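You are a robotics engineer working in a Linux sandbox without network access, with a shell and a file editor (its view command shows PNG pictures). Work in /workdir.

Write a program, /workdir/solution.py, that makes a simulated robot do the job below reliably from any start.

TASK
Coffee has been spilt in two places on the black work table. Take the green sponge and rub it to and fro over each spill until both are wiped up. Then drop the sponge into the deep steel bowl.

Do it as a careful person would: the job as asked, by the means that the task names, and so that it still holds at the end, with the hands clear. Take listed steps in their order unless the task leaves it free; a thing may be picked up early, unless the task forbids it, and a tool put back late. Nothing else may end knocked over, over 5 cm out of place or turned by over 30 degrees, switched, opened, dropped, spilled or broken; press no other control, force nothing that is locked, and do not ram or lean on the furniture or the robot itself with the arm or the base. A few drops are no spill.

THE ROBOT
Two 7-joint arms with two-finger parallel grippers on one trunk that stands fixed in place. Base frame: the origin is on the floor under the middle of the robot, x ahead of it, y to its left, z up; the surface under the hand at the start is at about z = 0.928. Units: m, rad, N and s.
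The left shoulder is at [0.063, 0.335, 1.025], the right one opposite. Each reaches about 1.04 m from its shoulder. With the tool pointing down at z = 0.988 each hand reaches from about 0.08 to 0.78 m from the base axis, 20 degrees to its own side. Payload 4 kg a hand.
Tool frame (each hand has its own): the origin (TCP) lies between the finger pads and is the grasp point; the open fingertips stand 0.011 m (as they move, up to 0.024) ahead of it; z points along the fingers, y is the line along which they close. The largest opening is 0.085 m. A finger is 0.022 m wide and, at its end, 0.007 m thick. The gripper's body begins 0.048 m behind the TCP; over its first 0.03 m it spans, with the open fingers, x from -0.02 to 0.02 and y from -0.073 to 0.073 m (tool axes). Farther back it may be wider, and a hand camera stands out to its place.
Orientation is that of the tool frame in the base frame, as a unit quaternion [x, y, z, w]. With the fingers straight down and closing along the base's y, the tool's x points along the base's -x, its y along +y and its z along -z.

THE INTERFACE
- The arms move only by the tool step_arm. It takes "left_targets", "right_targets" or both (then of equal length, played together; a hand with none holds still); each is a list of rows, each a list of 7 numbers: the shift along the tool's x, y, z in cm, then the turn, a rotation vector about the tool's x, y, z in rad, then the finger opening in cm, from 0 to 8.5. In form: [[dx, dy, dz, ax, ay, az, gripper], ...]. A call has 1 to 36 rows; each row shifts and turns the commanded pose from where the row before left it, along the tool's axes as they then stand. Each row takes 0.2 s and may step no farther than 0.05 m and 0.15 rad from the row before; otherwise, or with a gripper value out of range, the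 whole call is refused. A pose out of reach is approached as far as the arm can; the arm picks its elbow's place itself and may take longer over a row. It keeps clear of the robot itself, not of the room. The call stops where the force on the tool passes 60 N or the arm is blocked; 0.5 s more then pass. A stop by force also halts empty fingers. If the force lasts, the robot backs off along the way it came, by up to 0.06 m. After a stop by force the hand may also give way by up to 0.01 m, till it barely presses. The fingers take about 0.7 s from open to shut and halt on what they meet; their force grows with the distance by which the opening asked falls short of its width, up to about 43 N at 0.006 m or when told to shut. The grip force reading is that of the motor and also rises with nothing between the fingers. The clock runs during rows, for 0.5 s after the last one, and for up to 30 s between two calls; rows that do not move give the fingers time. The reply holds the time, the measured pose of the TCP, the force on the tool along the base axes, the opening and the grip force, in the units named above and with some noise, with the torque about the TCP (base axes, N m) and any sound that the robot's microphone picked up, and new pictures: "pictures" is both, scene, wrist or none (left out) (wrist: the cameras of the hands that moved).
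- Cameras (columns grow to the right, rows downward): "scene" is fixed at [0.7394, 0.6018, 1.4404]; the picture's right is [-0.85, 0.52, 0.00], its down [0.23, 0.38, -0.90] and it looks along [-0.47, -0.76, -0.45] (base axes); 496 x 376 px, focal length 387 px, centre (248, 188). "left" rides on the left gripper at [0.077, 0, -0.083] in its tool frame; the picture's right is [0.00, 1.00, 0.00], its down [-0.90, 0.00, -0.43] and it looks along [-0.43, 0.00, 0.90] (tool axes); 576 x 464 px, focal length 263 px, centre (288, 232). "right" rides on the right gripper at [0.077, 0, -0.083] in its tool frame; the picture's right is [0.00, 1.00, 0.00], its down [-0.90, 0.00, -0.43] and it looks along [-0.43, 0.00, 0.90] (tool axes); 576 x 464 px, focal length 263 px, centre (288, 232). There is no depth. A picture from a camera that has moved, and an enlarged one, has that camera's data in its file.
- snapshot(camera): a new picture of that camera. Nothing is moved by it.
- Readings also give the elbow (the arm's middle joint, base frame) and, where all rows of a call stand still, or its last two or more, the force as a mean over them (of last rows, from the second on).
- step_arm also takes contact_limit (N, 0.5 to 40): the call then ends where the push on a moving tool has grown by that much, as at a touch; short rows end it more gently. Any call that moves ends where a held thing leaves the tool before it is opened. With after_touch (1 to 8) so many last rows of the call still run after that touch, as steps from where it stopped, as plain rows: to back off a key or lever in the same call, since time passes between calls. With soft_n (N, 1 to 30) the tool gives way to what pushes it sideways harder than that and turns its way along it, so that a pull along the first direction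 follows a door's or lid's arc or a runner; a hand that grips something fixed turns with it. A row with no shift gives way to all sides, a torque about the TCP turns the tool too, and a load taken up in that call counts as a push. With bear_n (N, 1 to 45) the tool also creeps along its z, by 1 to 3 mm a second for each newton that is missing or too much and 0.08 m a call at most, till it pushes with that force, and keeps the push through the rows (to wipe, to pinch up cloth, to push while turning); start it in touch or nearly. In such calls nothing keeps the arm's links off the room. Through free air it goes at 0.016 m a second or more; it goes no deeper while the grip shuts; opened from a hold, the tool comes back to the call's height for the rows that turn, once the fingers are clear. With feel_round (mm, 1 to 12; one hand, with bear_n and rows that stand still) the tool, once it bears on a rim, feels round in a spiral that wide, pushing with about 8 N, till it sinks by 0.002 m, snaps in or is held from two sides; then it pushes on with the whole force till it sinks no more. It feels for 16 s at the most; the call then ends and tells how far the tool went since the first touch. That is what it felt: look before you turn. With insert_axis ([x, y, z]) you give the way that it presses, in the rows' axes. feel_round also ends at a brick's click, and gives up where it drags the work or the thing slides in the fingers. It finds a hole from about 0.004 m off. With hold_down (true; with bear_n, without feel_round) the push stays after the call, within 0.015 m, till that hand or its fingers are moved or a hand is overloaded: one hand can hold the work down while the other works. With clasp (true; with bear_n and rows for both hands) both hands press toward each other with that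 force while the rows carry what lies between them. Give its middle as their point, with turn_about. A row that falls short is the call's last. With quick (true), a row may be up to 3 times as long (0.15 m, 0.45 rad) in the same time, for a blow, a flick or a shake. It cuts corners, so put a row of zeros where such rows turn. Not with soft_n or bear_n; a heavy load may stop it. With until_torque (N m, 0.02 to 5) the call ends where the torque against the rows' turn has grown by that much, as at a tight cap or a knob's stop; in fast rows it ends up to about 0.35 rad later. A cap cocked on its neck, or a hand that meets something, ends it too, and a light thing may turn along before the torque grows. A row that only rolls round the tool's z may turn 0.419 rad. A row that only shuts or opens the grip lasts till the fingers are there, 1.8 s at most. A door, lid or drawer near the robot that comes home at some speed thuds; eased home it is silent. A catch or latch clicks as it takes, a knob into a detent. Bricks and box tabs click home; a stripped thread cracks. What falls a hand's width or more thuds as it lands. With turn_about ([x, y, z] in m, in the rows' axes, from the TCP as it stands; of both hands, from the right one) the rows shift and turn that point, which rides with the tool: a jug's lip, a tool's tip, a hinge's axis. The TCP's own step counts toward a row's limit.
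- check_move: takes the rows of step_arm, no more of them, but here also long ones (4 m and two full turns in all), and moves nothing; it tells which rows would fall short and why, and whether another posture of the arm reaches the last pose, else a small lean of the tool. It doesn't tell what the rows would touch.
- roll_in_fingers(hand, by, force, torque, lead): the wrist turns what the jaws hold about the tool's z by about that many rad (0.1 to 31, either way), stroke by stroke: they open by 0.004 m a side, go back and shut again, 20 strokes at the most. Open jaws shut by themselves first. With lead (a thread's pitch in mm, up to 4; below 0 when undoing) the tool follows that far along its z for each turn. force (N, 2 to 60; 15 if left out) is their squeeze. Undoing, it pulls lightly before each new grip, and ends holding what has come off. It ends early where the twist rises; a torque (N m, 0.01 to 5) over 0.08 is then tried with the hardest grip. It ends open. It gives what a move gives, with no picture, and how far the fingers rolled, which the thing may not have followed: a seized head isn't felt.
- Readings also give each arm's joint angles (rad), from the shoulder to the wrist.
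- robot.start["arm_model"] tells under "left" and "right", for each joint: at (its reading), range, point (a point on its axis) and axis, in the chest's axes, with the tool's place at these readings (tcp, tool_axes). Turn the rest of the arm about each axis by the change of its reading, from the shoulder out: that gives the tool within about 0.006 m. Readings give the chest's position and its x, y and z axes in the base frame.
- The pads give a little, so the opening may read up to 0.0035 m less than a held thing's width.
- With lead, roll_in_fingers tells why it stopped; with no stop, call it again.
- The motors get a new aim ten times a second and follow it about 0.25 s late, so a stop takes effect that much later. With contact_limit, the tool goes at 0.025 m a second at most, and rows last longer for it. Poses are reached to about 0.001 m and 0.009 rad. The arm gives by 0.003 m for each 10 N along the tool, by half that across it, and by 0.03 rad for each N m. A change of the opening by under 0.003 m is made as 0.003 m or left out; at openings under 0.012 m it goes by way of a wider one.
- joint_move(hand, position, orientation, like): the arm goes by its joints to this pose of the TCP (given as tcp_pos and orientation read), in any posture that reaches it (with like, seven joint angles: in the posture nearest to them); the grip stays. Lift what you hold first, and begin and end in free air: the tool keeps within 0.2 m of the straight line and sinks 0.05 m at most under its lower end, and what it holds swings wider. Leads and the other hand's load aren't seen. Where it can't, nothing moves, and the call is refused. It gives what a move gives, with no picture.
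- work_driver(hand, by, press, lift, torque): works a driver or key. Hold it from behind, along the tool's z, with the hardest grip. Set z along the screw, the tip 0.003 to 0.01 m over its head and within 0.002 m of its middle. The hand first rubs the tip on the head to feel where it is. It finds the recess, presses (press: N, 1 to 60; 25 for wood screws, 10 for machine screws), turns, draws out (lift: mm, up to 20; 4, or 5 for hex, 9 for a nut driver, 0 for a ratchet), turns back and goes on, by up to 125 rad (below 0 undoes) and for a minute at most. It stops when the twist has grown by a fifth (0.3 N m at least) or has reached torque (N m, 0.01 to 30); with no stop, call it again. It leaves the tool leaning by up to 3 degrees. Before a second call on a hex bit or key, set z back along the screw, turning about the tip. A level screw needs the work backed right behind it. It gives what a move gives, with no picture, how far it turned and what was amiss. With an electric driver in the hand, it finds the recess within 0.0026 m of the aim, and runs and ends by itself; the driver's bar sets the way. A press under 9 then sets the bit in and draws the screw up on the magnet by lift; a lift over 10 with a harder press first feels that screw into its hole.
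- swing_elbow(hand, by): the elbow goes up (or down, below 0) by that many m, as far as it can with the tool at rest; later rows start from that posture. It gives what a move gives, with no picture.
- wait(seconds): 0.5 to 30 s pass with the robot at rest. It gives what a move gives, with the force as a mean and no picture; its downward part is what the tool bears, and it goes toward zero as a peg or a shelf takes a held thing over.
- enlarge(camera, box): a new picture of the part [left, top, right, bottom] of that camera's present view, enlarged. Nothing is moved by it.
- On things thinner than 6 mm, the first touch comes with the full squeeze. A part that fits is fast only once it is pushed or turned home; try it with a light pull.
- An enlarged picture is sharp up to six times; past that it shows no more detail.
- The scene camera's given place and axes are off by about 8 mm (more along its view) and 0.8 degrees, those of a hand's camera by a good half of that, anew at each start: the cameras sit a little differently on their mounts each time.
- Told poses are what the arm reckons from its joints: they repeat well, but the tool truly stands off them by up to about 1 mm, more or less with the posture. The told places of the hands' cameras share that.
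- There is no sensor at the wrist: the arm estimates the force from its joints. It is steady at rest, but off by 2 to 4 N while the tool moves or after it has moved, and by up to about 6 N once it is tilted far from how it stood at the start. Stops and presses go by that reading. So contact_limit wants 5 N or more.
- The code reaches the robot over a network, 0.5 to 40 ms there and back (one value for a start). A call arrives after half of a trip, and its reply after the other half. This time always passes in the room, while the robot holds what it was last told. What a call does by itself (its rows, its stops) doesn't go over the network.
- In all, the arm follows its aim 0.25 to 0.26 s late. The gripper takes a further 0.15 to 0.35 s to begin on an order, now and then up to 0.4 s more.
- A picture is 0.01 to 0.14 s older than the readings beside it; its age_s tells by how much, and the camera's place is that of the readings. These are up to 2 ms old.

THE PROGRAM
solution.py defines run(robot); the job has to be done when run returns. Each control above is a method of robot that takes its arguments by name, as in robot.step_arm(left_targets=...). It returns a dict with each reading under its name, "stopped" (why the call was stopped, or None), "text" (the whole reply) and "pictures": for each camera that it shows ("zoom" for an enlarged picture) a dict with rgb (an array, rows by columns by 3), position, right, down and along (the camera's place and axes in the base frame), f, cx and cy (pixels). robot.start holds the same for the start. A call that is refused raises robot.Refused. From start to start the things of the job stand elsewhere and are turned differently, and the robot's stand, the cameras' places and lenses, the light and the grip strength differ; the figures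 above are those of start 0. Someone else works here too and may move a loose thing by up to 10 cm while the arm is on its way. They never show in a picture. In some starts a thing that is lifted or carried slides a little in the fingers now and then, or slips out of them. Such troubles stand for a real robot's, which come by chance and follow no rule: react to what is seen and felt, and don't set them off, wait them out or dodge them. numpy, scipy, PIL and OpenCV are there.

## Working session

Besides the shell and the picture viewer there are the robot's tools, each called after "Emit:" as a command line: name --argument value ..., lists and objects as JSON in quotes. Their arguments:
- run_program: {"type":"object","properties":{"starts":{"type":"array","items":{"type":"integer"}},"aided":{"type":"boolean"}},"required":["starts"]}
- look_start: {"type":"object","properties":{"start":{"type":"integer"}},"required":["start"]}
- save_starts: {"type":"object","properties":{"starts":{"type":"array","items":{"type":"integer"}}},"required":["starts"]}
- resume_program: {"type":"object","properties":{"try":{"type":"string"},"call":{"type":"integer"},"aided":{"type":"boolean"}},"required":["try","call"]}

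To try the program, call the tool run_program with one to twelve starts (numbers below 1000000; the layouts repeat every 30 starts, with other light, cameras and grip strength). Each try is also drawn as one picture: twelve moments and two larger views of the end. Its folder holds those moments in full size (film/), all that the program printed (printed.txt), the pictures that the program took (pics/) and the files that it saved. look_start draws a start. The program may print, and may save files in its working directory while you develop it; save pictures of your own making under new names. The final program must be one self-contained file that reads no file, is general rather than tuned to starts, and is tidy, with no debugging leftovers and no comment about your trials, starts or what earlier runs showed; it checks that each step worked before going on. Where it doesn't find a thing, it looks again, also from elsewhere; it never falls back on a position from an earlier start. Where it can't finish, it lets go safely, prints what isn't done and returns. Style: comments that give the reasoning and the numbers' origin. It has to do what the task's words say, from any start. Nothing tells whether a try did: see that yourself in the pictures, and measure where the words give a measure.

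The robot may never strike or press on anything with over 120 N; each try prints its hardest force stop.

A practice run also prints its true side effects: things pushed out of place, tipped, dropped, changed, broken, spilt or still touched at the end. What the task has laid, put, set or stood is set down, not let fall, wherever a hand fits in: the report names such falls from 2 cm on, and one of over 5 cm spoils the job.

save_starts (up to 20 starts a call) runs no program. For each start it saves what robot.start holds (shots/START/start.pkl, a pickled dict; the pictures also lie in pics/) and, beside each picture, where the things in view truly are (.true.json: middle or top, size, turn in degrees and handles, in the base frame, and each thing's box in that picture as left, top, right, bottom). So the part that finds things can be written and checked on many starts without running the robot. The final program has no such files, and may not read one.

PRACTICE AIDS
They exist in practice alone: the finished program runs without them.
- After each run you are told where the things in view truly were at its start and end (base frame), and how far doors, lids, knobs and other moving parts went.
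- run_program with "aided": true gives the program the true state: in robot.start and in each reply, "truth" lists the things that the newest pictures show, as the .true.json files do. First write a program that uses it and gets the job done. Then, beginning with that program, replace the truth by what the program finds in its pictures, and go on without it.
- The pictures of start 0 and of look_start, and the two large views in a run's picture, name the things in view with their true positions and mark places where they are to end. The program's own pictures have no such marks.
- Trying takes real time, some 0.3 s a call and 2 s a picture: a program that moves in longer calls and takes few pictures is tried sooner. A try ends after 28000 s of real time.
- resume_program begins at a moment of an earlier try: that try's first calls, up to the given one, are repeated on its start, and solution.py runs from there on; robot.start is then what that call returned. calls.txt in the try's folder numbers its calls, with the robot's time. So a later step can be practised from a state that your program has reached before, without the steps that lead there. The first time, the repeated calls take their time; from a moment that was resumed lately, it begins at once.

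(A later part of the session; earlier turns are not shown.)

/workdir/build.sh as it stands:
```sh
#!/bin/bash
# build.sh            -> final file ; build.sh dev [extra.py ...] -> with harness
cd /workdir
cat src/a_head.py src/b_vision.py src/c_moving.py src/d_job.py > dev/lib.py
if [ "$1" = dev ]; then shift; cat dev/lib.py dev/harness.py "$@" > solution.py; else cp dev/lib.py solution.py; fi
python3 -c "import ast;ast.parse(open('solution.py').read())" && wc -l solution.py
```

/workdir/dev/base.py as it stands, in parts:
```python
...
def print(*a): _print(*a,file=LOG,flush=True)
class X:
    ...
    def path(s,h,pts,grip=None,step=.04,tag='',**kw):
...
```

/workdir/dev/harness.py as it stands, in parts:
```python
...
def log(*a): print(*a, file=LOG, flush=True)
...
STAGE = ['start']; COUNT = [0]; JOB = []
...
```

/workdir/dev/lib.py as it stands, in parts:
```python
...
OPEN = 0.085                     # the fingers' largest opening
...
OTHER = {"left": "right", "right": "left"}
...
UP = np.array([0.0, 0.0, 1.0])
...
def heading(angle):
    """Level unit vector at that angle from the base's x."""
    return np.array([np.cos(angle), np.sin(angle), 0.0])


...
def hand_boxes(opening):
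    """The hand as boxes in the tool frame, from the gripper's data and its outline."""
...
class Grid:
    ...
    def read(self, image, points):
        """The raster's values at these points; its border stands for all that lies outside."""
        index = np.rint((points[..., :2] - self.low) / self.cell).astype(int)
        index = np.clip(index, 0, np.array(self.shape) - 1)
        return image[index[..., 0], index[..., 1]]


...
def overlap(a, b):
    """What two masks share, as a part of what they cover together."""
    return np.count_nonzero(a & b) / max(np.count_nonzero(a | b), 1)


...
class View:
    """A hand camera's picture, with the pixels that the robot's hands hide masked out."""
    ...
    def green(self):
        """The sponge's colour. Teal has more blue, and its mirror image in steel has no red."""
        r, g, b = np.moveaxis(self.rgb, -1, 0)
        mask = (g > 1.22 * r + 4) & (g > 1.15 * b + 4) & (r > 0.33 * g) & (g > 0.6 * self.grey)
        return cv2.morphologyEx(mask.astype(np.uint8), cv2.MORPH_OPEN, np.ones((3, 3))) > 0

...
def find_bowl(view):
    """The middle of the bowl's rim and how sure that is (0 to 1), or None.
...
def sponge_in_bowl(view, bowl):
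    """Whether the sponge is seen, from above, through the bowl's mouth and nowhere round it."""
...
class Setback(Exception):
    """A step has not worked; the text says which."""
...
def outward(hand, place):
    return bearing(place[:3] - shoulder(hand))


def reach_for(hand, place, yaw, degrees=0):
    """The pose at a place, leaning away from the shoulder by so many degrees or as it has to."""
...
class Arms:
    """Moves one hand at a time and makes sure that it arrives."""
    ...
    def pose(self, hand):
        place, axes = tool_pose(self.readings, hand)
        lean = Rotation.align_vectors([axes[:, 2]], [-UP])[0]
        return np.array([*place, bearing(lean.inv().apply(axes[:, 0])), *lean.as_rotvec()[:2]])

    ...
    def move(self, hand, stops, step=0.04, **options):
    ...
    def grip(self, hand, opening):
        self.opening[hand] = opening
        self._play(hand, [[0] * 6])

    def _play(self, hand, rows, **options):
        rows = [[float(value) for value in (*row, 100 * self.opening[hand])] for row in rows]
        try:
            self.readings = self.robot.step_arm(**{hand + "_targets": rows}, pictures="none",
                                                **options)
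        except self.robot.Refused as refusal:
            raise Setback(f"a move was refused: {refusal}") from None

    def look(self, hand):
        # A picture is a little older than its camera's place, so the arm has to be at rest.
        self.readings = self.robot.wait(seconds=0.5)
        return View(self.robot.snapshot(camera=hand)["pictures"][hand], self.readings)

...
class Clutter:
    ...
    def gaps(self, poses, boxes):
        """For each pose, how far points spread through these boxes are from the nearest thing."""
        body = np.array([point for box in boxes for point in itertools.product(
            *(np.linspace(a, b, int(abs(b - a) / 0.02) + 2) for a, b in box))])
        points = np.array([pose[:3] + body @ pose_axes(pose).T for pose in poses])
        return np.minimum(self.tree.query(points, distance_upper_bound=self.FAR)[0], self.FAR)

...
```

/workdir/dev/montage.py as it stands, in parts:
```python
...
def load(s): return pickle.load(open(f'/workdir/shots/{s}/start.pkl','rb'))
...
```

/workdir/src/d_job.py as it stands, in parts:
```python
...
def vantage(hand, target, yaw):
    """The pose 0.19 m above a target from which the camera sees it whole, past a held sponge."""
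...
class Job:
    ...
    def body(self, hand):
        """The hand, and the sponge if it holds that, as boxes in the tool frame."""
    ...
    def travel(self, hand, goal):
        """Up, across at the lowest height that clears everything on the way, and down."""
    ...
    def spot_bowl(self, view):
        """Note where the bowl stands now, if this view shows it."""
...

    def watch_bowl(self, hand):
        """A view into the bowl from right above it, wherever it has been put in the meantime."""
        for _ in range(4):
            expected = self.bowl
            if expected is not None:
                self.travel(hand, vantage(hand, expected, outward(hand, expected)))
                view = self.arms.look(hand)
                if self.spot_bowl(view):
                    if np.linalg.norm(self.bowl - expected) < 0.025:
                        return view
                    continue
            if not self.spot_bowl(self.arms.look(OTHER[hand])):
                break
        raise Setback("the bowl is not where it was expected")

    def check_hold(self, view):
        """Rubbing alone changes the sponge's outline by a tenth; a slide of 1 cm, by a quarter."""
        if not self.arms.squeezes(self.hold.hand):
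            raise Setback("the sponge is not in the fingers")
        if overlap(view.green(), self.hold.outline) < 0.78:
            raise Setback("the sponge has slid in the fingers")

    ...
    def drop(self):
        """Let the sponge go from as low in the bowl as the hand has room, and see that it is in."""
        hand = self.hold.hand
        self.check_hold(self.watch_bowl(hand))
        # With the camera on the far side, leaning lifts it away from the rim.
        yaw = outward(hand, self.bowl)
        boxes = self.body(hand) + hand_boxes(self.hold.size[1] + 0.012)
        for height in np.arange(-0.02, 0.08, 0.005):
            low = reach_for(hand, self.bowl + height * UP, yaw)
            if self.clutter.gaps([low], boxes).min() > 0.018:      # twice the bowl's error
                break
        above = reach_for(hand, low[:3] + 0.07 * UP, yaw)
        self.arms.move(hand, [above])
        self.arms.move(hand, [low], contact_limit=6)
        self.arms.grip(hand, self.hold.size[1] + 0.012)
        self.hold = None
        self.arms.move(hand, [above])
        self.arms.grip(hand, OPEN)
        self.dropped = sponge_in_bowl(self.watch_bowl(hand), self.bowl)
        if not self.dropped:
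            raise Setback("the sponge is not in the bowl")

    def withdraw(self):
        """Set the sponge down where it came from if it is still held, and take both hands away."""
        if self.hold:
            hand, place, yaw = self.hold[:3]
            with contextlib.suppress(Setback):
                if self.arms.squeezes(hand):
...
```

```bash
cd /workdir && python3 dev/summ.py 014 | cut -c1-200; grep -v "^survey" runs/014_start70/log.txt | awk '/FAULT/{f=1} f' | grep -v "^rub\|ELBOW\|SPILLS" | cut -c1-190 | head -62; ls runs/014_start70/*.pkl | grep -v survey | xargs -n1 basename | tr '\n' ' '
```

```text
35 | drops/tint 0.0/0 0.0/3 | iou 0.87 | bowl .86 .87 .88 .76 | yaw [99] z 0.977 F 12 | drop z 1.029 lean 23 | looks 5  
      true gap/seen gap/crowding: drop 19/19/0.6 else 40/40/0.0 pick 17/14/2.0 rub 22/15/0.7
36 | drops/tint 0.0/0 0.0/-2 | iou 0.05 | bowl .60 .60 .57 .92 .91 | yaw [95, 99] z 0.976 F 5 | drop z 1.024 lean 0 | looks 10 ['inspect the sponge is not in the fingers', 'clean the sponge is not in 
      true gap/seen gap/crowding: drop 19/20/1.0 else 40/40/0.0 pick 17/22/0.5 rub 23/17/1.7
61 | drops/tint 0.0/0 0.0/3 | iou 0.10 | bowl .88 .87 .87 .90 .86 | yaw [100, 101] z 0.976 F 5 | drop z 1.028 lean 11 | looks 11 ['inspect the sponge is not in the fingers', 'clean the sponge is not i
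      true gap/seen gap/crowding: drop 19/20/0.6 else 40/40/0.0 pick 15/8/2.9 rub 15/9/1.6
64 | drops/tint 0.0/0 0.0/3 | iou 0.00 | bowl .76 .75 .91 .95 .95 .95 .95 .95 | yaw [99] z 0.975 F 5 | drop z 0.000 lean 0 | looks 5 ['drop the sponge is not in the fingers'] 
      true gap/seen gap/crowding: else 40/40/0.0 pick 16/15/0.9 rub 20/16/1.3
68 | drops/tint 0.0/1 0.0/-1 | iou 0.86 | bowl .91 .91 .89 .79 | yaw [99] z 0.976 F 8 | drop z 1.023 lean 21 | looks 5  
      true gap/seen gap/crowding: drop 13/19/0.9 else 17/12/3.8 pick 18/13/4.8 rub 23/18/1.3
70 | drops/tint 0.0/-1 0.0/-2 | iou 0.00 | bowl .62 .62 - .95 .95 | yaw [62, 99, 100] z 0.975 F 7 | drop z 1.009 lean 0 | looks 22 ['inspect the sponge is not in the fingers', 'clean the sponge is not
      true gap/seen gap/crowding: drop 17/19/1.0 else 0/0/37.9 pick 0/0/59.0 rub 9/6/4.2
71 | drops/tint 0.0/-1 0.0/-3 | iou 0.30 | bowl .76 .76 .95 | yaw [99] z 0.976 F 6 | drop z 0.000 lean 0 | looks 5 ['inspect the sponge is not in the fingers', 'clean the sponge is not in the fingers'
      true gap/seen gap/crowding: else 40/40/0.0 pick 16/22/0.3 rub 21/21/0.4
73 | drops/tint 0.0/-0 0.0/3 | iou 0.54 | bowl .88 .87 .89 .76 | yaw [99] z 0.975 F 5 | drop z 1.033 lean 21 | looks 10 ['pick the sponge is not in the fingers'] 
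      true gap/seen gap/crowding: drop 18/21/0.4 else 40/40/0.0 pick 16/17/2.7 rub 19/21/0.9
FAULT slip at [ 0.5075 -0.0527  1.1178  1.7421 -0.0275 -0.0265]
inspect 153.7 l 1 [ 0.5073 -0.0528  1.1172  1.7421 -0.0288 -0.028 ] F [-2.5, -0.6, 1.6] w 0.0851 0.1 q [0.387, 0.614, -0.267, 1.808, -2.34]  
inspect 155.1 l 1 [ 0.5073 -0.0528  1.1172  1.7421 -0.0288 -0.028 ] F [-2.5, -0.6, 1.7] w 0.0491 0.1 q [0.387, 0.614, -0.267, 1.808, -2.34]  
HOLD iou 0.000
SETBACK in inspect the sponge is not in the fingers
SETBACK in clean the sponge is not in the fingers
withdraw 157.7 l 1 [ 0.5073 -0.0528  1.1172  1.7421 -0.0288 -0.028 ] F [-2.4, -0.6, 1.6] w 0.0851 0.0 q [0.387, 0.614, -0.267, 1.808, -2.34]  
withdraw 165.4 l 36 [ 0.3093  0.4185  1.2395 -2.26    0.0345 -0.0966] F [2.4, -1.5, -0.7] w 0.0851 0.1 q [0.644, 1.391, 0.175, 1.834, 2.361]  
withdraw 166.2 r 1 [ 0.3095 -0.4192  1.2388  2.2582 -0.0311 -0.0938] F [1.0, -0.9, -0.2] w 0.0851 0.2 q [0.349, 1.384, 0.068, 1.819, 2.51]  
SURVEY (array([ 0.6007, -0.0154,  0.957 ]), np.float64(3.2002650545103895)) bowl [ 0.456 -0.176  1.029] [array([0.4991, 0.0168]), array([0.4591, 0.2139])]
pick 207.3 l 12 [ 0.3086  0.4194  1.237  -2.2618  0.0342 -0.1056] F [-0.6, 0.3, 2.1] w 0.0851 0.2 q [0.536, 1.407, 0.136, 1.81, 2.417]  
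pick 208.0 r 1 [ 0.3099 -0.4204  1.2376  2.26   -0.0274 -0.0955] F [1.2, 0.6, -0.2] w 0.0851 0.0 q [0.314, 1.388, 0.054, 1.812, 2.529]  
pick 212.3 r 18 [ 0.6014 -0.0161  1.0862 -3.0776  0.0235 -0.0453] F [-0.6, 0.3, -1.2] w 0.0851 0.1 q [-0.094, 0.489, 0.073, 1.785, 2.658]  
pick 217.1 r 2 [ 0.5974 -0.0162  1.007  -3.1056  0.0041 -0.0059] F [0.8, -0.2, 0.1] w 0.0851 0.0 q [-0.058, 0.744, 0.04, 1.574, 2.634]  
pick 220.8 r 2 [ 0.5975 -0.0165  0.9567 -3.0976 -0.006   0.0019] F [0.4, 0.2, -1.0] w 0.0851 0.0 q [-0.065, 0.866, 0.052, 1.443, 2.632]  
pick 223.2 r 1 [ 0.5977 -0.017   0.9574 -3.0996 -0.006  -0.0001] F [0.4, 0.1, -0.3] w 0.0268 5.2 q [-0.065, 0.866, 0.052, 1.445, 2.632]  
pick 225.1 r 1 [ 0.5974 -0.0171  0.996  -3.0996 -0.006   0.0019] F [-0.4, -0.1, -1.2] w 0.0268 4.5 q [-0.07, 0.761, 0.056, 1.559, 2.634]  
HOLD iou 0.969
pick cpu 0.2
BOWL None
inspect 272.1 r 9 [ 0.4657 -0.0512  1.1167  1.0922  0.0017  0.001 ] F [-0.2, -0.7, -0.9] w 0.0268 3.8 q [0.291, 1.075, -0.124, 1.642, 0.586]  
HOLD iou 0.927
INSPECT drops 0.0 cm2 tint -0.0020 seen 1.00
watch_bowl 275.8 r 10 [ 0.3798 -0.207   1.2189  0.3846  0.0175 -0.0374] F [-1.0, -0.3, -2.4] w 0.0268 4.4 q [0.389, 1.248, -0.028, 1.801, 0.054]  
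BOWL (array([ 0.452, -0.184,  1.029]), 0.9558279514312744)
HOLD iou 0.920
drop 278.7 r 4 [ 0.452  -0.1849  1.0783  0.3642 -0.0031  0.0055] F [-0.3, -0.8, -1.0] w 0.0268 4.9 q [0.459, 1.461, -0.117, 1.445, 0.133]  
drop 282.0 r 2 [ 0.4528 -0.184   1.0094  0.374   0.0004 -0.002 ] F [-0.2, -0.8, -1.0] w 0.0268 4.5 q [0.435, 1.637, -0.134, 1.227, 0.159]  
drop 283.1 r 1 [ 0.4522 -0.1842  1.0104  0.374   0.0004 -0.002 ] F [-0.3, -0.9, -1.1] w 0.0416 0.0 q [0.435, 1.637, -0.134, 1.229, 0.157]  
drop 284.1 r 2 [ 0.4519 -0.1837  1.079   0.374   0.0007 -0.0039] F [1.3, 0.1, -2.4] w 0.0416 0.0 q [0.431, 1.47, -0.106, 1.433, 0.129]  
drop 285.9 r 1 [ 0.4518 -0.1839  1.078   0.374  -0.0012 -0.0043] F [1.0, -0.4, -2.1] w 0.0848 0.1 q [0.431, 1.471, -0.106, 1.431, 0.127]  
watch_bowl 288.0 r 8 [ 0.3758 -0.2131  1.219   0.3661  0.0121 -0.0323] F [0.9, 0.2, -1.7] w 0.0848 0.1 q [0.382, 1.258, -0.019, 1.805, 0.04]  
BOWL (array([ 0.452, -0.184,  1.029]), 0.9530012607574463)
SETBACK in drop the sponge is not in the bowl
drop cpu 0.8
withdraw 290.2 l 1 [ 0.3089  0.4193  1.237  -2.2618  0.0342 -0.1056] F [2.0, 2.3, 3.6] w 0.0851 0.0 q [0.536, 1.405, 0.136, 1.81, 2.417]  
withdraw 290.9 r 1 [ 0.3762 -0.213   1.2189  0.3661  0.0117 -0.0304] F [1.0, 0.3, -1.8] w 0.0848 0.1 q [0.382, 1.257, -0.019, 1.806, 0.04]  
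withdraw 294.9 r 17 [ 0.3097 -0.4206  1.2382  2.26   -0.0325 -0.1064] F [0.3, -1.2, -1.1] w 0.0848 0.0 q [0.777, 1.403, 0.274, 1.852, 2.222]  
SURVEY (array([ 0.38  , -0.2568,  0.957 ]), np.float64(-0.921341504156063)) bowl [ 0.458 -0.176  1.029] [array([0.4991, 0.0168]), array([0.4591, 0.2139])]
pick 337.0 l 12 [ 0.3107  0.421   1.2393 -2.2671  0.0341 -0.0967] F [-0.8, 0.7, -0.7] w 0.0851 0.0 q [0.403, 1.384, 0.086, 1.815, 2.501]  
pick 337.8 r 1 [ 0.3105 -0.4211  1.2379  2.26   -0.0309 -0.0983] F [0.4, 0.3, -1.5] w 0.0851 0.0 q [0.686, 1.396, 0.185, 1.829, 2.351]  
pick 340.3 r 10 [ 0.3796 -0.2571  1.087   2.2197 -0.0027  0.0036] F [-0.5, 0.2, 0.0] w 0.0851 0.2 q [0.476, 1.696, -0.014, 1.417, 2.023]  
pick 342.8 r 4 [ 0.3847 -0.2632  1.087   2.08   -0.0017  0.001 ] F [-0.3, 0.9, -0.6] w 0.0851 0.0 q [0.489, 1.688, -0.019, 1.417, 1.909]  
pick 347.6 r 3 [ 0.3844 -0.2631  1.007   2.081  -0.001  -0.0017] F [1.1, 0.8, 1.0] w 0.0851 0.1 q [0.476, 1.897, -0.049, 1.154, 1.946]  
pick 350.9 r 2 [ 0.3836 -0.264   0.9798  2.0738  0.0056 -0.0103] F [0.4, 0.3, 1.4] w 0.0851 0.1 q [0.541, 1.969, -0.08, 1.056, 1.976] stopped in row 2 (right hand): the force on the tool cha
SETBACK in pick the right hand was stopped: stopped in row 2 (right hand): the force on the tool changed by as much as was asked; the commanded pose now lies on the row's line, as far along 
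pick cpu 0.2
withdraw 351.6 l 1 [ 0.3112  0.4209  1.2392 -2.2689  0.0359 -0.0959] F [2.1, -0.6, 1.7] w 0.0851 0.1 q [0.401, 1.384, 0.086, 1.815, 2.503]  
withdraw 352.4 r 1 [ 0.3837 -0.2639  0.9801  2.0738  0.0024 -0.0038] F [0.9, 0.5, 0.8] w 0.0851 0.1 q [0.541, 1.96, -0.08, 1.066, 1.976]  
withdraw 355.5 r 13 [ 0.3096 -0.4196  1.2369  2.2582 -0.0318 -0.1   ] F [0.3, -0.3, -1.2] w 0.0851 0.0 q [0.681, 1.401, 0.19, 1.827, 2.335]  
SURVEY (array([ 0.375 , -0.2493,  0.9715]), np.float64(2.168786393101823)) bowl [ 0.448 -0.184  1.029] [array([0.4991, 0.0168]), array([0.4591, 0.2139])]
pick 396.4 l 12 [ 0.3094  0.4197  1.2381 -2.26    0.03   -0.0965] F [2.7, -0.2, 0.4] w 0.0851 0.0 q [0.337, 1.388, 0.065, 1.813, 2.515]  
pick 397.1 r 1 [ 0.3082 -0.4185  1.2391  2.2555 -0.0365 -0.0957] F [-0.8, 0.0, -0.3] w 0.0851 0.1 q [0.611, 1.396, 0.166, 1.829, 2.37]  
pick 403.5 r 29 [ 0.3755 -0.2497  1.1045 -0.9765  0.0018 -0.0009] F [0.0, 0.3, -0.4] w 0.0851 0.1 q [0.063, 1.644, -0.003, 1.47, -1.215]  
pick 410.2 r 25 [ 0.3769 -0.2679  1.0868  2.1606 -0.0081 -0.0025] F [0.6, 0.4, -0.9] w 0.0851 0.1 q [0.007, 1.698, 0.007, 1.414, 1.963]  
pick 415.1 r 3 [ 0.3825 -0.2656  1.0072  2.1338  0.0002  0.0045] F [-0.3, 0.5, 1.4] w 0.0851 0.0 q [0.005, 1.885, -0.002, 1.159, 1.943]  
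pick 418.3 r 2 [ 0.3822 -0.2646  0.9793  2.0827  0.0076 -0.0068] F [-1.2, 0.3, 2.6] w 0.0851 0.2 q [0.003, 1.957, -0.009, 1.054, 1.897] stopped in row 2 (right hand): the force on the tool c
SETBACK in pick the right hand was stopped: stopped in row 2 (right hand): the force on the tool changed by as much as was asked; the commanded pose now lies on the row's line, as far along 
pick cpu 0.2
withdraw 419.1 l 1 [ 0.3095  0.4193  1.2381 -2.2627  0.029  -0.0947] F [0.3, -2.0, 1.1] w 0.0851 0.0 q [0.335, 1.388, 0.066, 1.815, 2.515]  
withdraw 419.8 r 1 [ 0.3827 -0.2651  0.9793  2.0844  0.0045 -0.0003] F [-1.4, 0.3, 2.8] w 0.0851 0.1 q [0.003, 1.951, -0.007, 1.061, 1.899]  
withdraw 423.0 r 13 [ 0.3094 -0.419   1.2384  2.251  -0.0385 -0.0947] F [-0.3, 0.2, -0.6] w 0.0851 0.0 q [0.272, 1.386, 0.059, 1.813, 2.517]  
p013_pick_left.pkl p014_pick_left.pkl p015_pick_left.pkl p016_pick_left.pkl p017_pick_left.pkl p018_clean_right.pkl p019_inspect_left.pkl p020_clean_right.pkl p021_inspect_left.pkl p034_pick_right.pkl p035_pick_right.pkl p036_pick_right.pkl p037_pick_right.pkl p038_pick_right.pkl p039_clean_left.pkl p040_inspect_right.pkl p041_watch_bowl_right.pkl p042_watch_bowl_right.pkl p055_pick_right.pkl p056_pick_right.pkl p057_pick_right.pkl p070_pick_right.pkl p071_pick_right.pkl p072_pick_right.pkl p085_pick_right.pkl p086_pick_right.pkl p087_pick_right.pkl p100_pick_right.pkl p101_pick_right.pkl p102_pick_right.pkl 
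```

View /workdir/runs/014_start70/film.png

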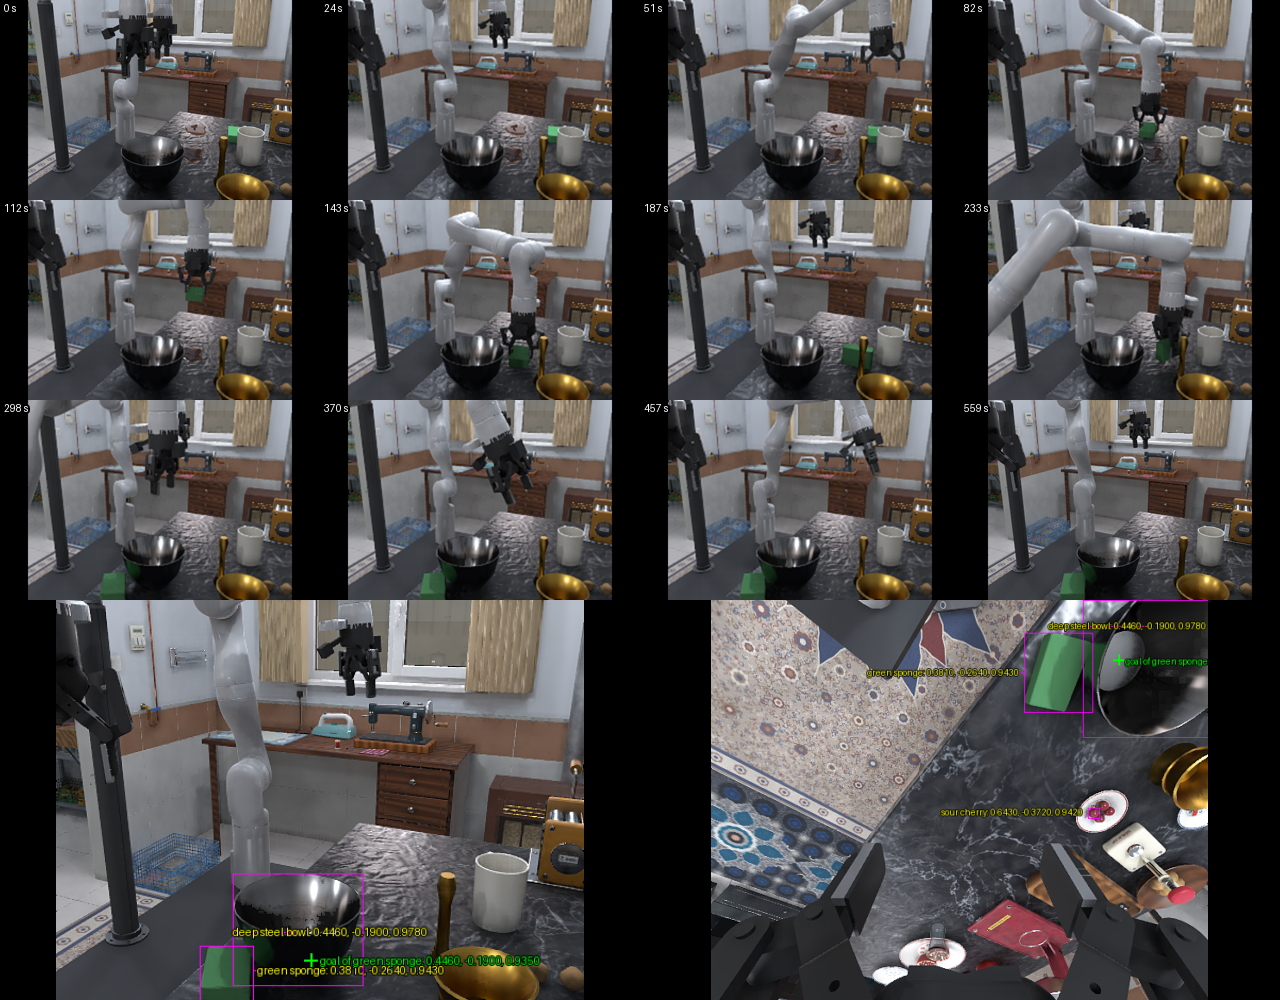

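```bash
cd /workdir && cat dev/mp.py; d=runs/014_start70; python3 dev/mp.py dev/o.png 2 $d/p041_watch_bowl_right.pkl $d/p042_watch_bowl_right.pkl $d/p036_pick_right.pkl $d/p057_pick_right.pkl; grep -n "" $d/calls.txt | sed -n '150,165p' | cut -c1-220
```

```text
import sys,pickle,glob,cv2,numpy as np,os
# montage of pkl pictures: mp.py out ncols files...
out=sys.argv[1]; n=int(sys.argv[2]); ims=[]
for f in sys.argv[3:]:
    if f.endswith('.pkl'):
        d=pickle.load(open(f,'rb')); p=d[0] if isinstance(d,tuple) else d
        im=p['rgb'][:,:,::-1].copy()
    else: im=cv2.imread(f)
    c=np.zeros((464,576,3),'u1'); k=min(576/im.shape[1],464/im.shape[0]); im=cv2.resize(im,None,fx=k,fy=k) if k!=1 else im
    c[:im.shape[0],:im.shape[1]]=im[:464,:576]
    cv2.putText(c,os.path.basename(f)[:-4],(5,18),0,.6,(0,255,255),1); ims.append(c)
while len(ims)%n: ims.append(np.zeros_like(ims[0]))
cv2.imwrite(out,np.vstack([np.hstack(ims[i:i+n]) for i in range(0,len(ims),n)]))
150:150 273.1 s wait
151:151 273.1 s snapshot
152:152 275.8 s step_arm
153:153 276.8 s wait
154:154 276.9 s snapshot
155:155 278.7 s step_arm
156:156 282.0 s step_arm
157:157 283.1 s step_arm
158:158 284.1 s step_arm
159:159 285.9 s step_arm
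160:160 288.0 s step_arm
161:161 289.1 s wait
162:162 289.1 s snapshot
163:163 290.2 s step_arm
164:164 290.9 s step_arm
165:165 294.9 s step_arm
```

View /workdir/dev/o.png

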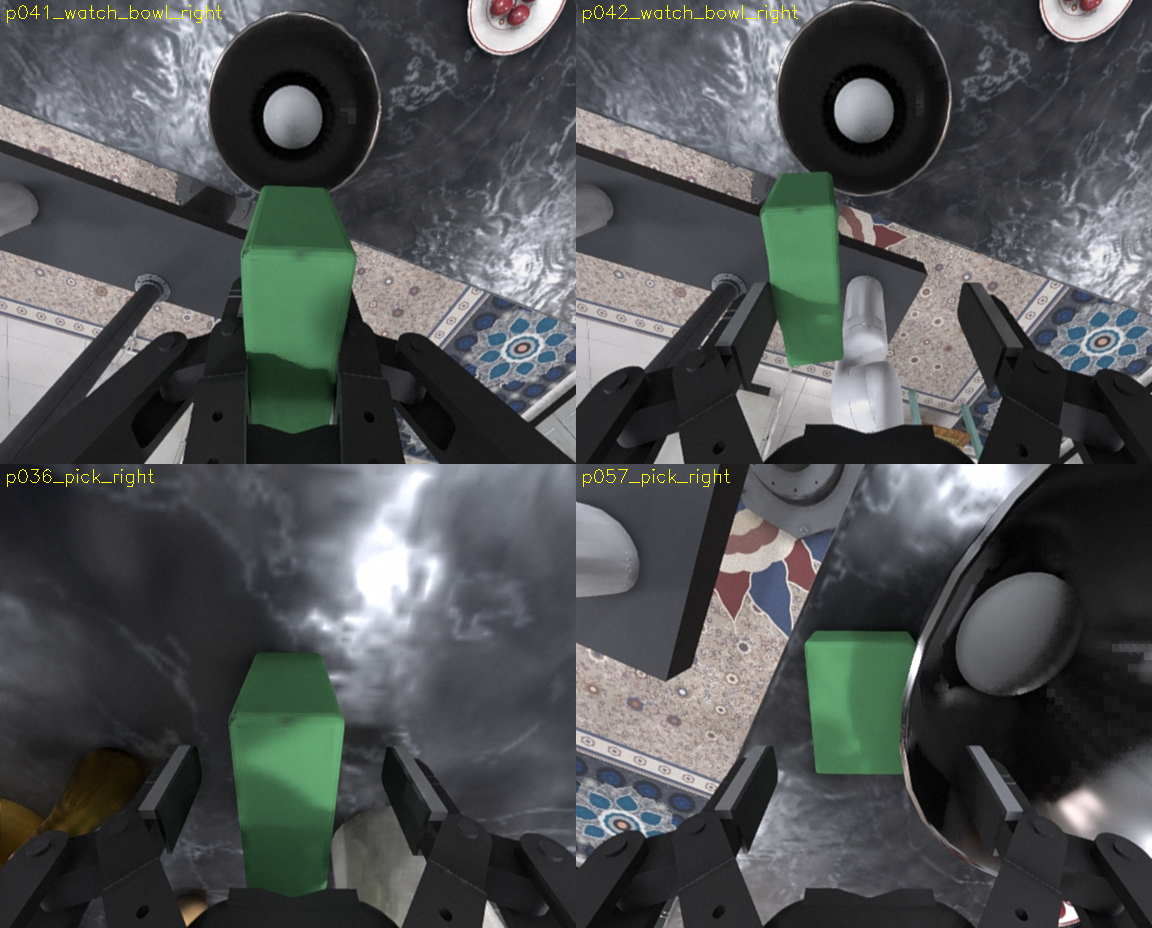

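```bash
cd /workdir
cat > dev/x_stick.py <<'E'

def run(robot):
    a = Arms(robot); h = 'right'; a.opening[h] = .845 * .03
    def shot(tag): STAGE[:] = [tag]; a.look(h)
    low = a.pose(h); above = low + [0, 0, .07, 0, 0, 0]
    shot('held'); a.grip(h, .042); shot('ajar'); a.move(h, [above]); shot('above'); a.grip(h, OPEN); shot('open')
    robot.wait(seconds=3); shot('3s'); robot.wait(seconds=6); shot('9s')
E
./build.sh dev dev/x_stick.py
```

```text
931 solution.py
```

Emit:
resume_program --try "014_start70" --call 156

```text
start 70: the program ran to its end; ended at 303 s after 17 calls; force stops 0; side effects: table sponge is still touched; picture: runs/015_start70/film.png
truly, at the start (base frame, m): green sponge middle [0.62, 0.2, 0.943]; deep steel bowl middle [0.452, -0.18, 0.978], turned 61.0 degrees; brass pestle middle [0.625, -0.115, 0.998], turned -90.0 degrees; cream jug middle [0.672, 0.071, 0.978], turned 110.0 degrees; brass mortar middle [0.69, -0.21, 0.964], turned -90.0 degrees
truly, at the end (base frame, m): green sponge middle [0.442, -0.154, 1.041]; deep steel bowl middle [0.452, -0.18, 0.978], turned 61.0 degrees; brass pestle middle [0.625, -0.115, 0.998], turned -90.0 degrees; brass mortar middle [0.69, -0.21, 0.964], turned -90.0 degrees; saucer middle [0.655, -0.36, 0.937], turned -90.0 degrees; dried lime middle [0.746, -0.087, 0.942], turned -90.0 degrees; cream jug middle [0.672, 0.071, 0.978], turned 110.0 degrees; dried lime middle [0.789, -0.085, 0.942], turned -90.0 degrees; dried lime middle [0.832, -0.088, 0.942], turned -90.0 degrees
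truly, parts that move: front noodle roll turns from 0 (shut) to 360 (open) degrees: 0 at the start, 0 to 0 on the way, 0 at the end; back noodle roll turns from 0 (shut) to 360 (open) degrees: 0 at the start, 0 to 0 on the way, 0 at the end; noodle roller crank turns from 0 (shut) to 360 (open) degrees: 0 at the start, 0 to 0 on the way, 0 at the end
```

```bash
cd /workdir && d=runs/015_start70; python3 dev/mp.py dev/o.png 3 $d/p00*.pkl; python3 -c "
import cv2;i=cv2.imread('dev/o.png');cv2.imwrite('dev/o.png',cv2.resize(i,None,fx=.7,fy=.7))"; cat $d/log.txt | cut -c1-150
```

```text
held 284.2 r 1 [ 0.4522 -0.1837  1.0097  0.374   0.0007 -0.0039] F [-0.2, -0.8, -0.7] w 0.0416 0.2 q [0.435, 1.639, -0.134, 1.225, 0.157]  
ajar 286.2 r 2 [ 0.4529 -0.1839  1.0799  0.374   0.0011 -0.0059] F [0.5, -0.9, -2.3] w 0.0416 0.0 q [0.431, 1.464, -0.108, 1.436, 0.131]  
above 289.2 r 1 [ 0.4531 -0.1838  1.0789  0.374  -0.0032 -0.0047] F [0.3, -1.0, -1.9] w 0.0848 0.1 q [0.431, 1.464, -0.106, 1.436, 0.131]  
```

View /workdir/dev/o.png

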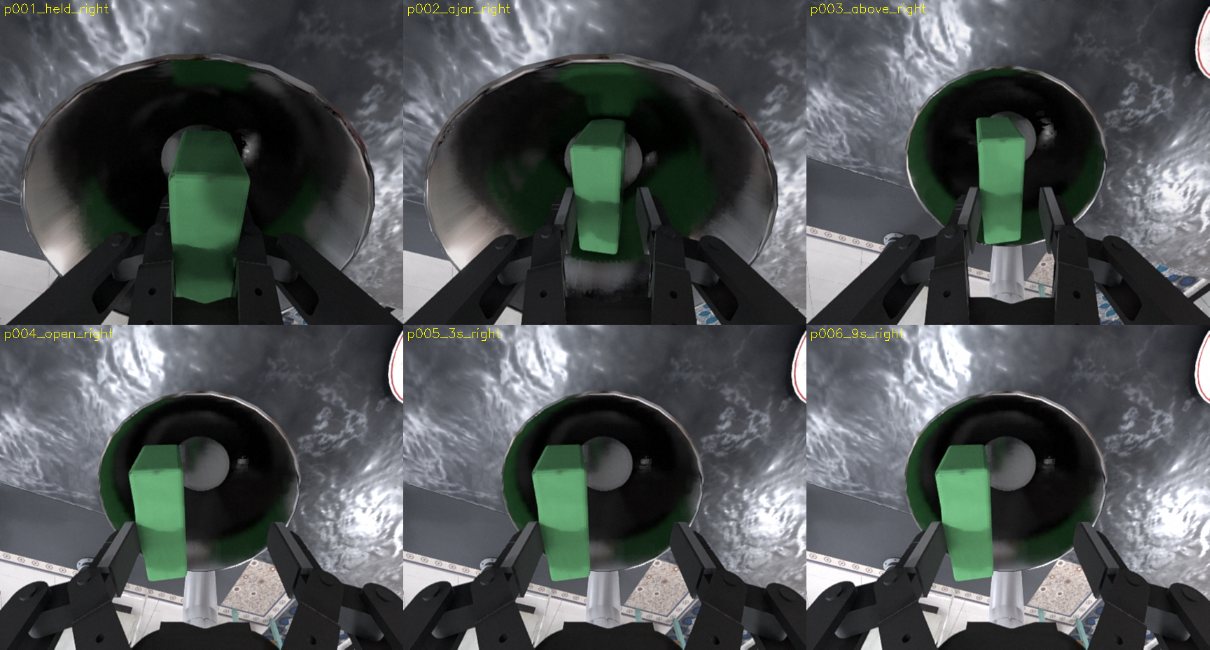

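```bash
cd /workdir && cat > dev/x_stick.py <<'E'

def run(robot):
    a = Arms(robot); h = 'right'; a.opening[h] = .845 * .03
    def shot(tag): STAGE[:] = [tag]; return a.look(h).green()
    low = a.pose(h); above = low + [0, 0, .07, 0, 0, 0]
    shot('held'); a.grip(h, .042); g = shot('ajar'); a.move(h, [above]); print(overlap(g, shot('above')))
    a.move(h, [low], contact_limit=6); a.grip(h, 0.02); a.grip(h, .07); g = shot('again'); a.move(h, [above]); g2 = shot('above2'); print(overlap(g, g2))
    a._play(h, [[0, 0, -8, 0, 0, 0], [0, 0, 8, 0, 0, 0]] * 3, quick=True); print(overlap(g2, shot('shaken')), a.readings['stopped'])
E
./build.sh dev dev/x_stick.py
```

```text
932 solution.py
```

Emit:
resume_program --try "014_start70" --call 156

```text
start 70: the program ran to its end; ended at 300 s after 19 calls; force stops 0; side effects: none; picture: runs/016_start70/film.png
truly, at the start (base frame, m): green sponge middle [0.62, 0.2, 0.943]; deep steel bowl middle [0.452, -0.18, 0.978], turned 61.0 degrees; brass pestle middle [0.625, -0.115, 0.998], turned -90.0 degrees; cream jug middle [0.672, 0.071, 0.978], turned 110.0 degrees; brass mortar middle [0.69, -0.21, 0.964], turned -90.0 degrees
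truly, at the end (base frame, m): green sponge middle [0.448, -0.184, 0.96]; deep steel bowl middle [0.453, -0.181, 0.978], turned 60.0 degrees; brass pestle middle [0.625, -0.115, 0.998], turned -90.0 degrees; brass mortar middle [0.69, -0.21, 0.964], turned -90.0 degrees; saucer middle [0.655, -0.36, 0.937], turned -90.0 degrees; dried lime middle [0.746, -0.087, 0.942], turned -90.0 degrees; cream jug middle [0.672, 0.071, 0.978], turned 110.0 degrees; dried lime middle [0.789, -0.085, 0.942], turned -90.0 degrees
0.3565150295222759
0.3443191914704576
0.1098458439848168 None
```

```bash
cd /workdir && cat > dev/x_stick.py <<'E'

def run(robot):
    a = Arms(robot); h = 'right'; a.opening[h] = .042
    def shot(tag): STAGE[:] = [tag]; return a.look(h).green()
    above = a.pose(h); low = above - [0, 0, .07, 0, 0, 0]
    g = shot('stuck'); print(g.sum())
    a._play(h, [[0, 0, -8, 0, 0, 0], [0, 0, 8, 0, 0, 0]] * 3, quick=True); g2 = shot('shaken'); print(overlap(g, g2), g2.sum(), a.readings['stopped'])
    a.move(h, [low], contact_limit=6); a.grip(h, 0.02); a.grip(h, .07); g = shot('again'); a.move(h, [above]); g2 = shot('above2'); print(overlap(g, g2), g2.sum())
E
./build.sh dev dev/x_stick.py
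```

```text
932 solution.py
```

Emit:
resume_program --try "014_start70" --call 158

```text
start 70: the program ran to its end; ended at 298 s after 13 calls; force stops 0; side effects: none; picture: runs/017_start70/film.png
truly, at the start (base frame, m): green sponge middle [0.62, 0.2, 0.943]; deep steel bowl middle [0.452, -0.18, 0.978], turned 61.0 degrees; brass pestle middle [0.625, -0.115, 0.998], turned -90.0 degrees; cream jug middle [0.672, 0.071, 0.978], turned 110.0 degrees; brass mortar middle [0.69, -0.21, 0.964], turned -90.0 degrees
truly, at the end (base frame, m): green sponge middle [0.457, -0.194, 0.962]; deep steel bowl middle [0.452, -0.18, 0.978], turned 61.0 degrees; brass pestle middle [0.625, -0.115, 0.998], turned -90.0 degrees; brass mortar middle [0.69, -0.21, 0.964], turned -90.0 degrees; saucer middle [0.655, -0.36, 0.937], turned -90.0 degrees; dried lime middle [0.746, -0.087, 0.942], turned -90.0 degrees; cream jug middle [0.672, 0.071, 0.978], turned 110.0 degrees; dried lime middle [0.789, -0.085, 0.942], turned -90.0 degrees
15834
0.972248033203246 16004 None
0.28603179503009724 12018
```

```bash
cd /workdir
ls runs/008_start1/*.pkl | xargs -n1 basename | tr '\n' ' '; python3 - <<'E'
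import sys,glob,pickle,json; sys.path.insert(0,'/workdir/dev')
from lib import *
for f in sorted(glob.glob('/workdir/runs/008_*/*overbowl*.pkl')):
    s=int(f.split('start')[1].split('/')[0])%30
    T={}
    for c in('left','right','scene'):
        for t in json.load(open(f'/workdir/shots/{s}/pics/000_{c}.true.json'))['things']: T[t['name']]=t
    b=np.array(T['deep steel bowl']['centre'][:2])
    d=pickle.load(open(f,'rb')); v=View(*d[:2]); r=find_bowl(v)
    h='left' if 'left' in f else 'right'
    print(f[-45:], np.round(np.array(d[1][h+'_tcp_pos'])-[*b,0],3), r and (np.round(1000*(r[0][:2]-b)), round(r[1],2)))
E
```

```text
p001_st0_right.pkl p002_st1_right.pkl p003_st2_right.pkl p004_st0_left.pkl p005_st1_left.pkl p006_st2_left.pkl p007_turn_left.pkl p008_appr_left.pkl p009_appr_left.pkl p010_appr_left.pkl p011_down_left.pkl p012_lift_left.pkl p013_insp_left.pkl p014_insp_left.pkl p015_turn_left.pkl p016_bowl_right.pkl p017_overbowl_left.pkl p018_overbowl_left.pkl p019_up_left.pkl p020_back_left.pkl p021_end_right.pkl orkdir/runs/008_start1/p017_overbowl_left.pkl [-0.036  0.065  1.119] (array([10., -7.]), 0.86)
orkdir/runs/008_start1/p018_overbowl_left.pkl [-0.003  0.003  1.081] (array([10., -7.]), 0.7)
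dir/runs/008_start1208/p017_overbowl_left.pkl [-0.024  0.059  1.119] (array([10., -7.]), 0.8)
dir/runs/008_start1208/p018_overbowl_left.pkl [ 0.008 -0.003  1.081] (array([ 8., -3.]), 0.64)
kdir/runs/008_start305/p017_overbowl_left.pkl [-0.04   0.048  1.121] (array([ 6., -3.]), 0.68)
kdir/runs/008_start305/p018_overbowl_left.pkl [-1.000e-03 -1.000e-02  1.081e+00] None
rkdir/runs/008_start32/p017_overbowl_left.pkl [-0.031  0.059  1.12 ] (array([-4.,  5.]), 0.81)
rkdir/runs/008_start32/p018_overbowl_left.pkl [-0.002 -0.005  1.081] None
ir/runs/008_start43213/p017_overbowl_left.pkl [-0.031  0.056  1.119] (array([-2., -4.]), 0.82)
ir/runs/008_start43213/p018_overbowl_left.pkl [ 0.002 -0.006  1.081] (array([  0., -10.]), 0.57)
rkdir/runs/008_start63/p017_overbowl_left.pkl [-0.042  0.062  1.12 ] (array([-0.,  3.]), 0.88)
rkdir/runs/008_start63/p018_overbowl_left.pkl [-8.000e-03  1.000e-03  1.081e+00] (array([2., 1.]), 0.62)
r/runs/008_start900016/p017_overbowl_left.pkl [-0.043  0.062  1.12 ] (array([-12.,   7.]), 0.85)
r/runs/008_start900016/p018_overbowl_left.pkl [-1.00e-03  5.00e-03  1.08e+00] (array([ 4., -3.]), 0.6)
rkdir/runs/008_start94/p017_overbowl_left.pkl [-0.047  0.046  1.12 ] (array([-15.,   2.]), 0.78)
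rkdir/runs/008_start94/p018_overbowl_left.pkl [-0.009 -0.012  1.081] None
```

```bash
cd /workdir && cat > dev/bowlerr.py <<'E'
import sys,glob,re,json,numpy as np
def truth(s):
    T={}
    for c in('left','right','scene'):
        for t in json.load(open(f'/workdir/shots/{s}/pics/000_{c}.true.json'))['things']: T[t['name']]=t
    return np.array(T['green sponge']['centre'][:2]),np.array(T['deep steel bowl']['centre'][:2])
for pre in sys.argv[1:]:
  for d in sorted(glob.glob(f'/workdir/runs/{pre}_*')):
    c,b=truth(int(d.split('start')[1])%30); L=open(d+'/log.txt').read().split('\n'); out=[]
    for l in L:
        m=re.search(r'bowl \[(.*?)\]',l) if l.startswith('SURVEY') else re.search(r'\[(.*?)\]',l) if l.startswith('BOWL') else None
        if m: out.append(l[0]+'%.0f'%(1000*np.linalg.norm(np.array(m.group(1).replace(',',' ').split(),float)[:2]-b)))
    print(d[-13:],' '.join(out[:9]))
E
python3 dev/bowlerr.py 011 012 013 014
```

```text
s/011_start16 S5 B2 B2 B7 B9
s/011_start17 S8 B5 B5 B5 B3
s/011_start34 S12 B14 B14 B9 B11
s/011_start66 S2 B10 B6 B8 B8
s/012_start16 S5 B1 B1 B7 B9
s/012_start34 S12 B13 B13 B7 B8
/013_start124 S8 B7 B7 B4 B2
s/013_start30 S1 B4 B2 S1 B3 B3 B3
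s/013_start31 S4 B2 B2 B7 B11
s/013_start38 S4 S4 B5 B5 B4 B5
s/013_start40 S6 S6 B14 S6 B15 B15 B4 B4
s/013_start41 S8 B5 S8 B6 B6 B6 B6
s/013_start43 S7 B4 B4 B6 B10
s/013_start62 S4 S4 B5 B5 B5 B5
s/013_start95 S5 B9 B9 B4 B9
s/013_start96 S6 B6 B7 B4 B4
s/014_start35 S4 B6 B6 B5 B8
s/014_start36 S6 B7 B7 S6 B6 B2 B2
s/014_start61 S2 B6 S2 B4 B4 B5 B7
s/014_start64 S1 B2 B1 B2 S3 B3 S1 B3 S1
s/014_start68 S5 B4 B4 B5 B6
s/014_start70 S4 B6 B6 S6 B4 B4 S7 S6 S6
s/014_start71 S3 B7 B7 S3 B3
s/014_start73 S4 S3 B8 B8 B7 B10
```

```bash
cd /workdir && python3 - <<'E'
p='src/d_job.py'; s=open(p).read()
old=s[s.index("    def watch_bowl(self, hand):"):s.index("    def check_hold(self, view):")]
s=s.replace(old,'''    def watch_bowl(self, hand):
        """A view into the bowl, wherever it has been put in the meantime.

        The first looks are from low over its mouth, where a sponge that slips still falls in.
        """
        for wide in (False, False, True, True):
            self.spot_bowl(self.arms.look(OTHER[hand]))
            expected = self.bowl
            if expected is None:
                break
            yaw = outward(hand, expected)
            close = reach_for(hand, expected + 0.08 * UP - 0.04 * heading(yaw), yaw)
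            self.travel(hand, vantage(hand, expected, yaw) if wide else close)
            view = self.arms.look(hand)
            # Each camera places it to within 15 mm.
            if self.spot_bowl(view) and np.linalg.norm(self.bowl - expected) < 0.03:
                return view
        raise Setback("the bowl is not where it was expected")

''')
old=s[s.index("        boxes = self.body(hand) + hand_boxes(self.hold.size[1] + 0.012)"):s.index("        if not self.dropped:\n            raise Setback(\"the sponge is not in the bowl\")")]
s=s.replace(old,'''        for height in np.arange(-0.02, 0.08, 0.005):
            low = reach_for(hand, self.bowl + height * UP, yaw)
            if self.clutter.gaps([low], hand_boxes(OPEN)).min() > 0.025:
                break
        above = reach_for(hand, low[:3] + 0.07 * UP, yaw)
        self.arms.move(hand, [above])
        pinch = self.arms.opening[hand]
        for _ in range(3):
            self.arms.move(hand, [low], contact_limit=6)
            self.arms.grip(hand, pinch)        # this takes it off a finger that it hangs on
            self.arms.grip(hand, OPEN)
            self.hold = None
            released = self.arms.look(hand).green()
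            self.arms.move(hand, [above])
            view = self.arms.look(hand)
            # Left behind, it looks less than half as large from up here; hanging on, the same.
            if overlap(view.green(), released) < 0.65:
                self.dropped = sponge_in_bowl(view, self.bowl)
                break
''')
open(p,'w').write(s)
p='dev/harness.py'; s=open(p).read()
s+='''
_overlap = overlap
def overlap(a, b):
    r = _overlap(a, b)
    if STAGE[-1] == 'drop': log('DROPIOU %.2f' % r, a.sum(), b.sum())
    return r
'''
open(p,'w').write(s)
E
./build.sh dev
```

```text
940 solution.py
```

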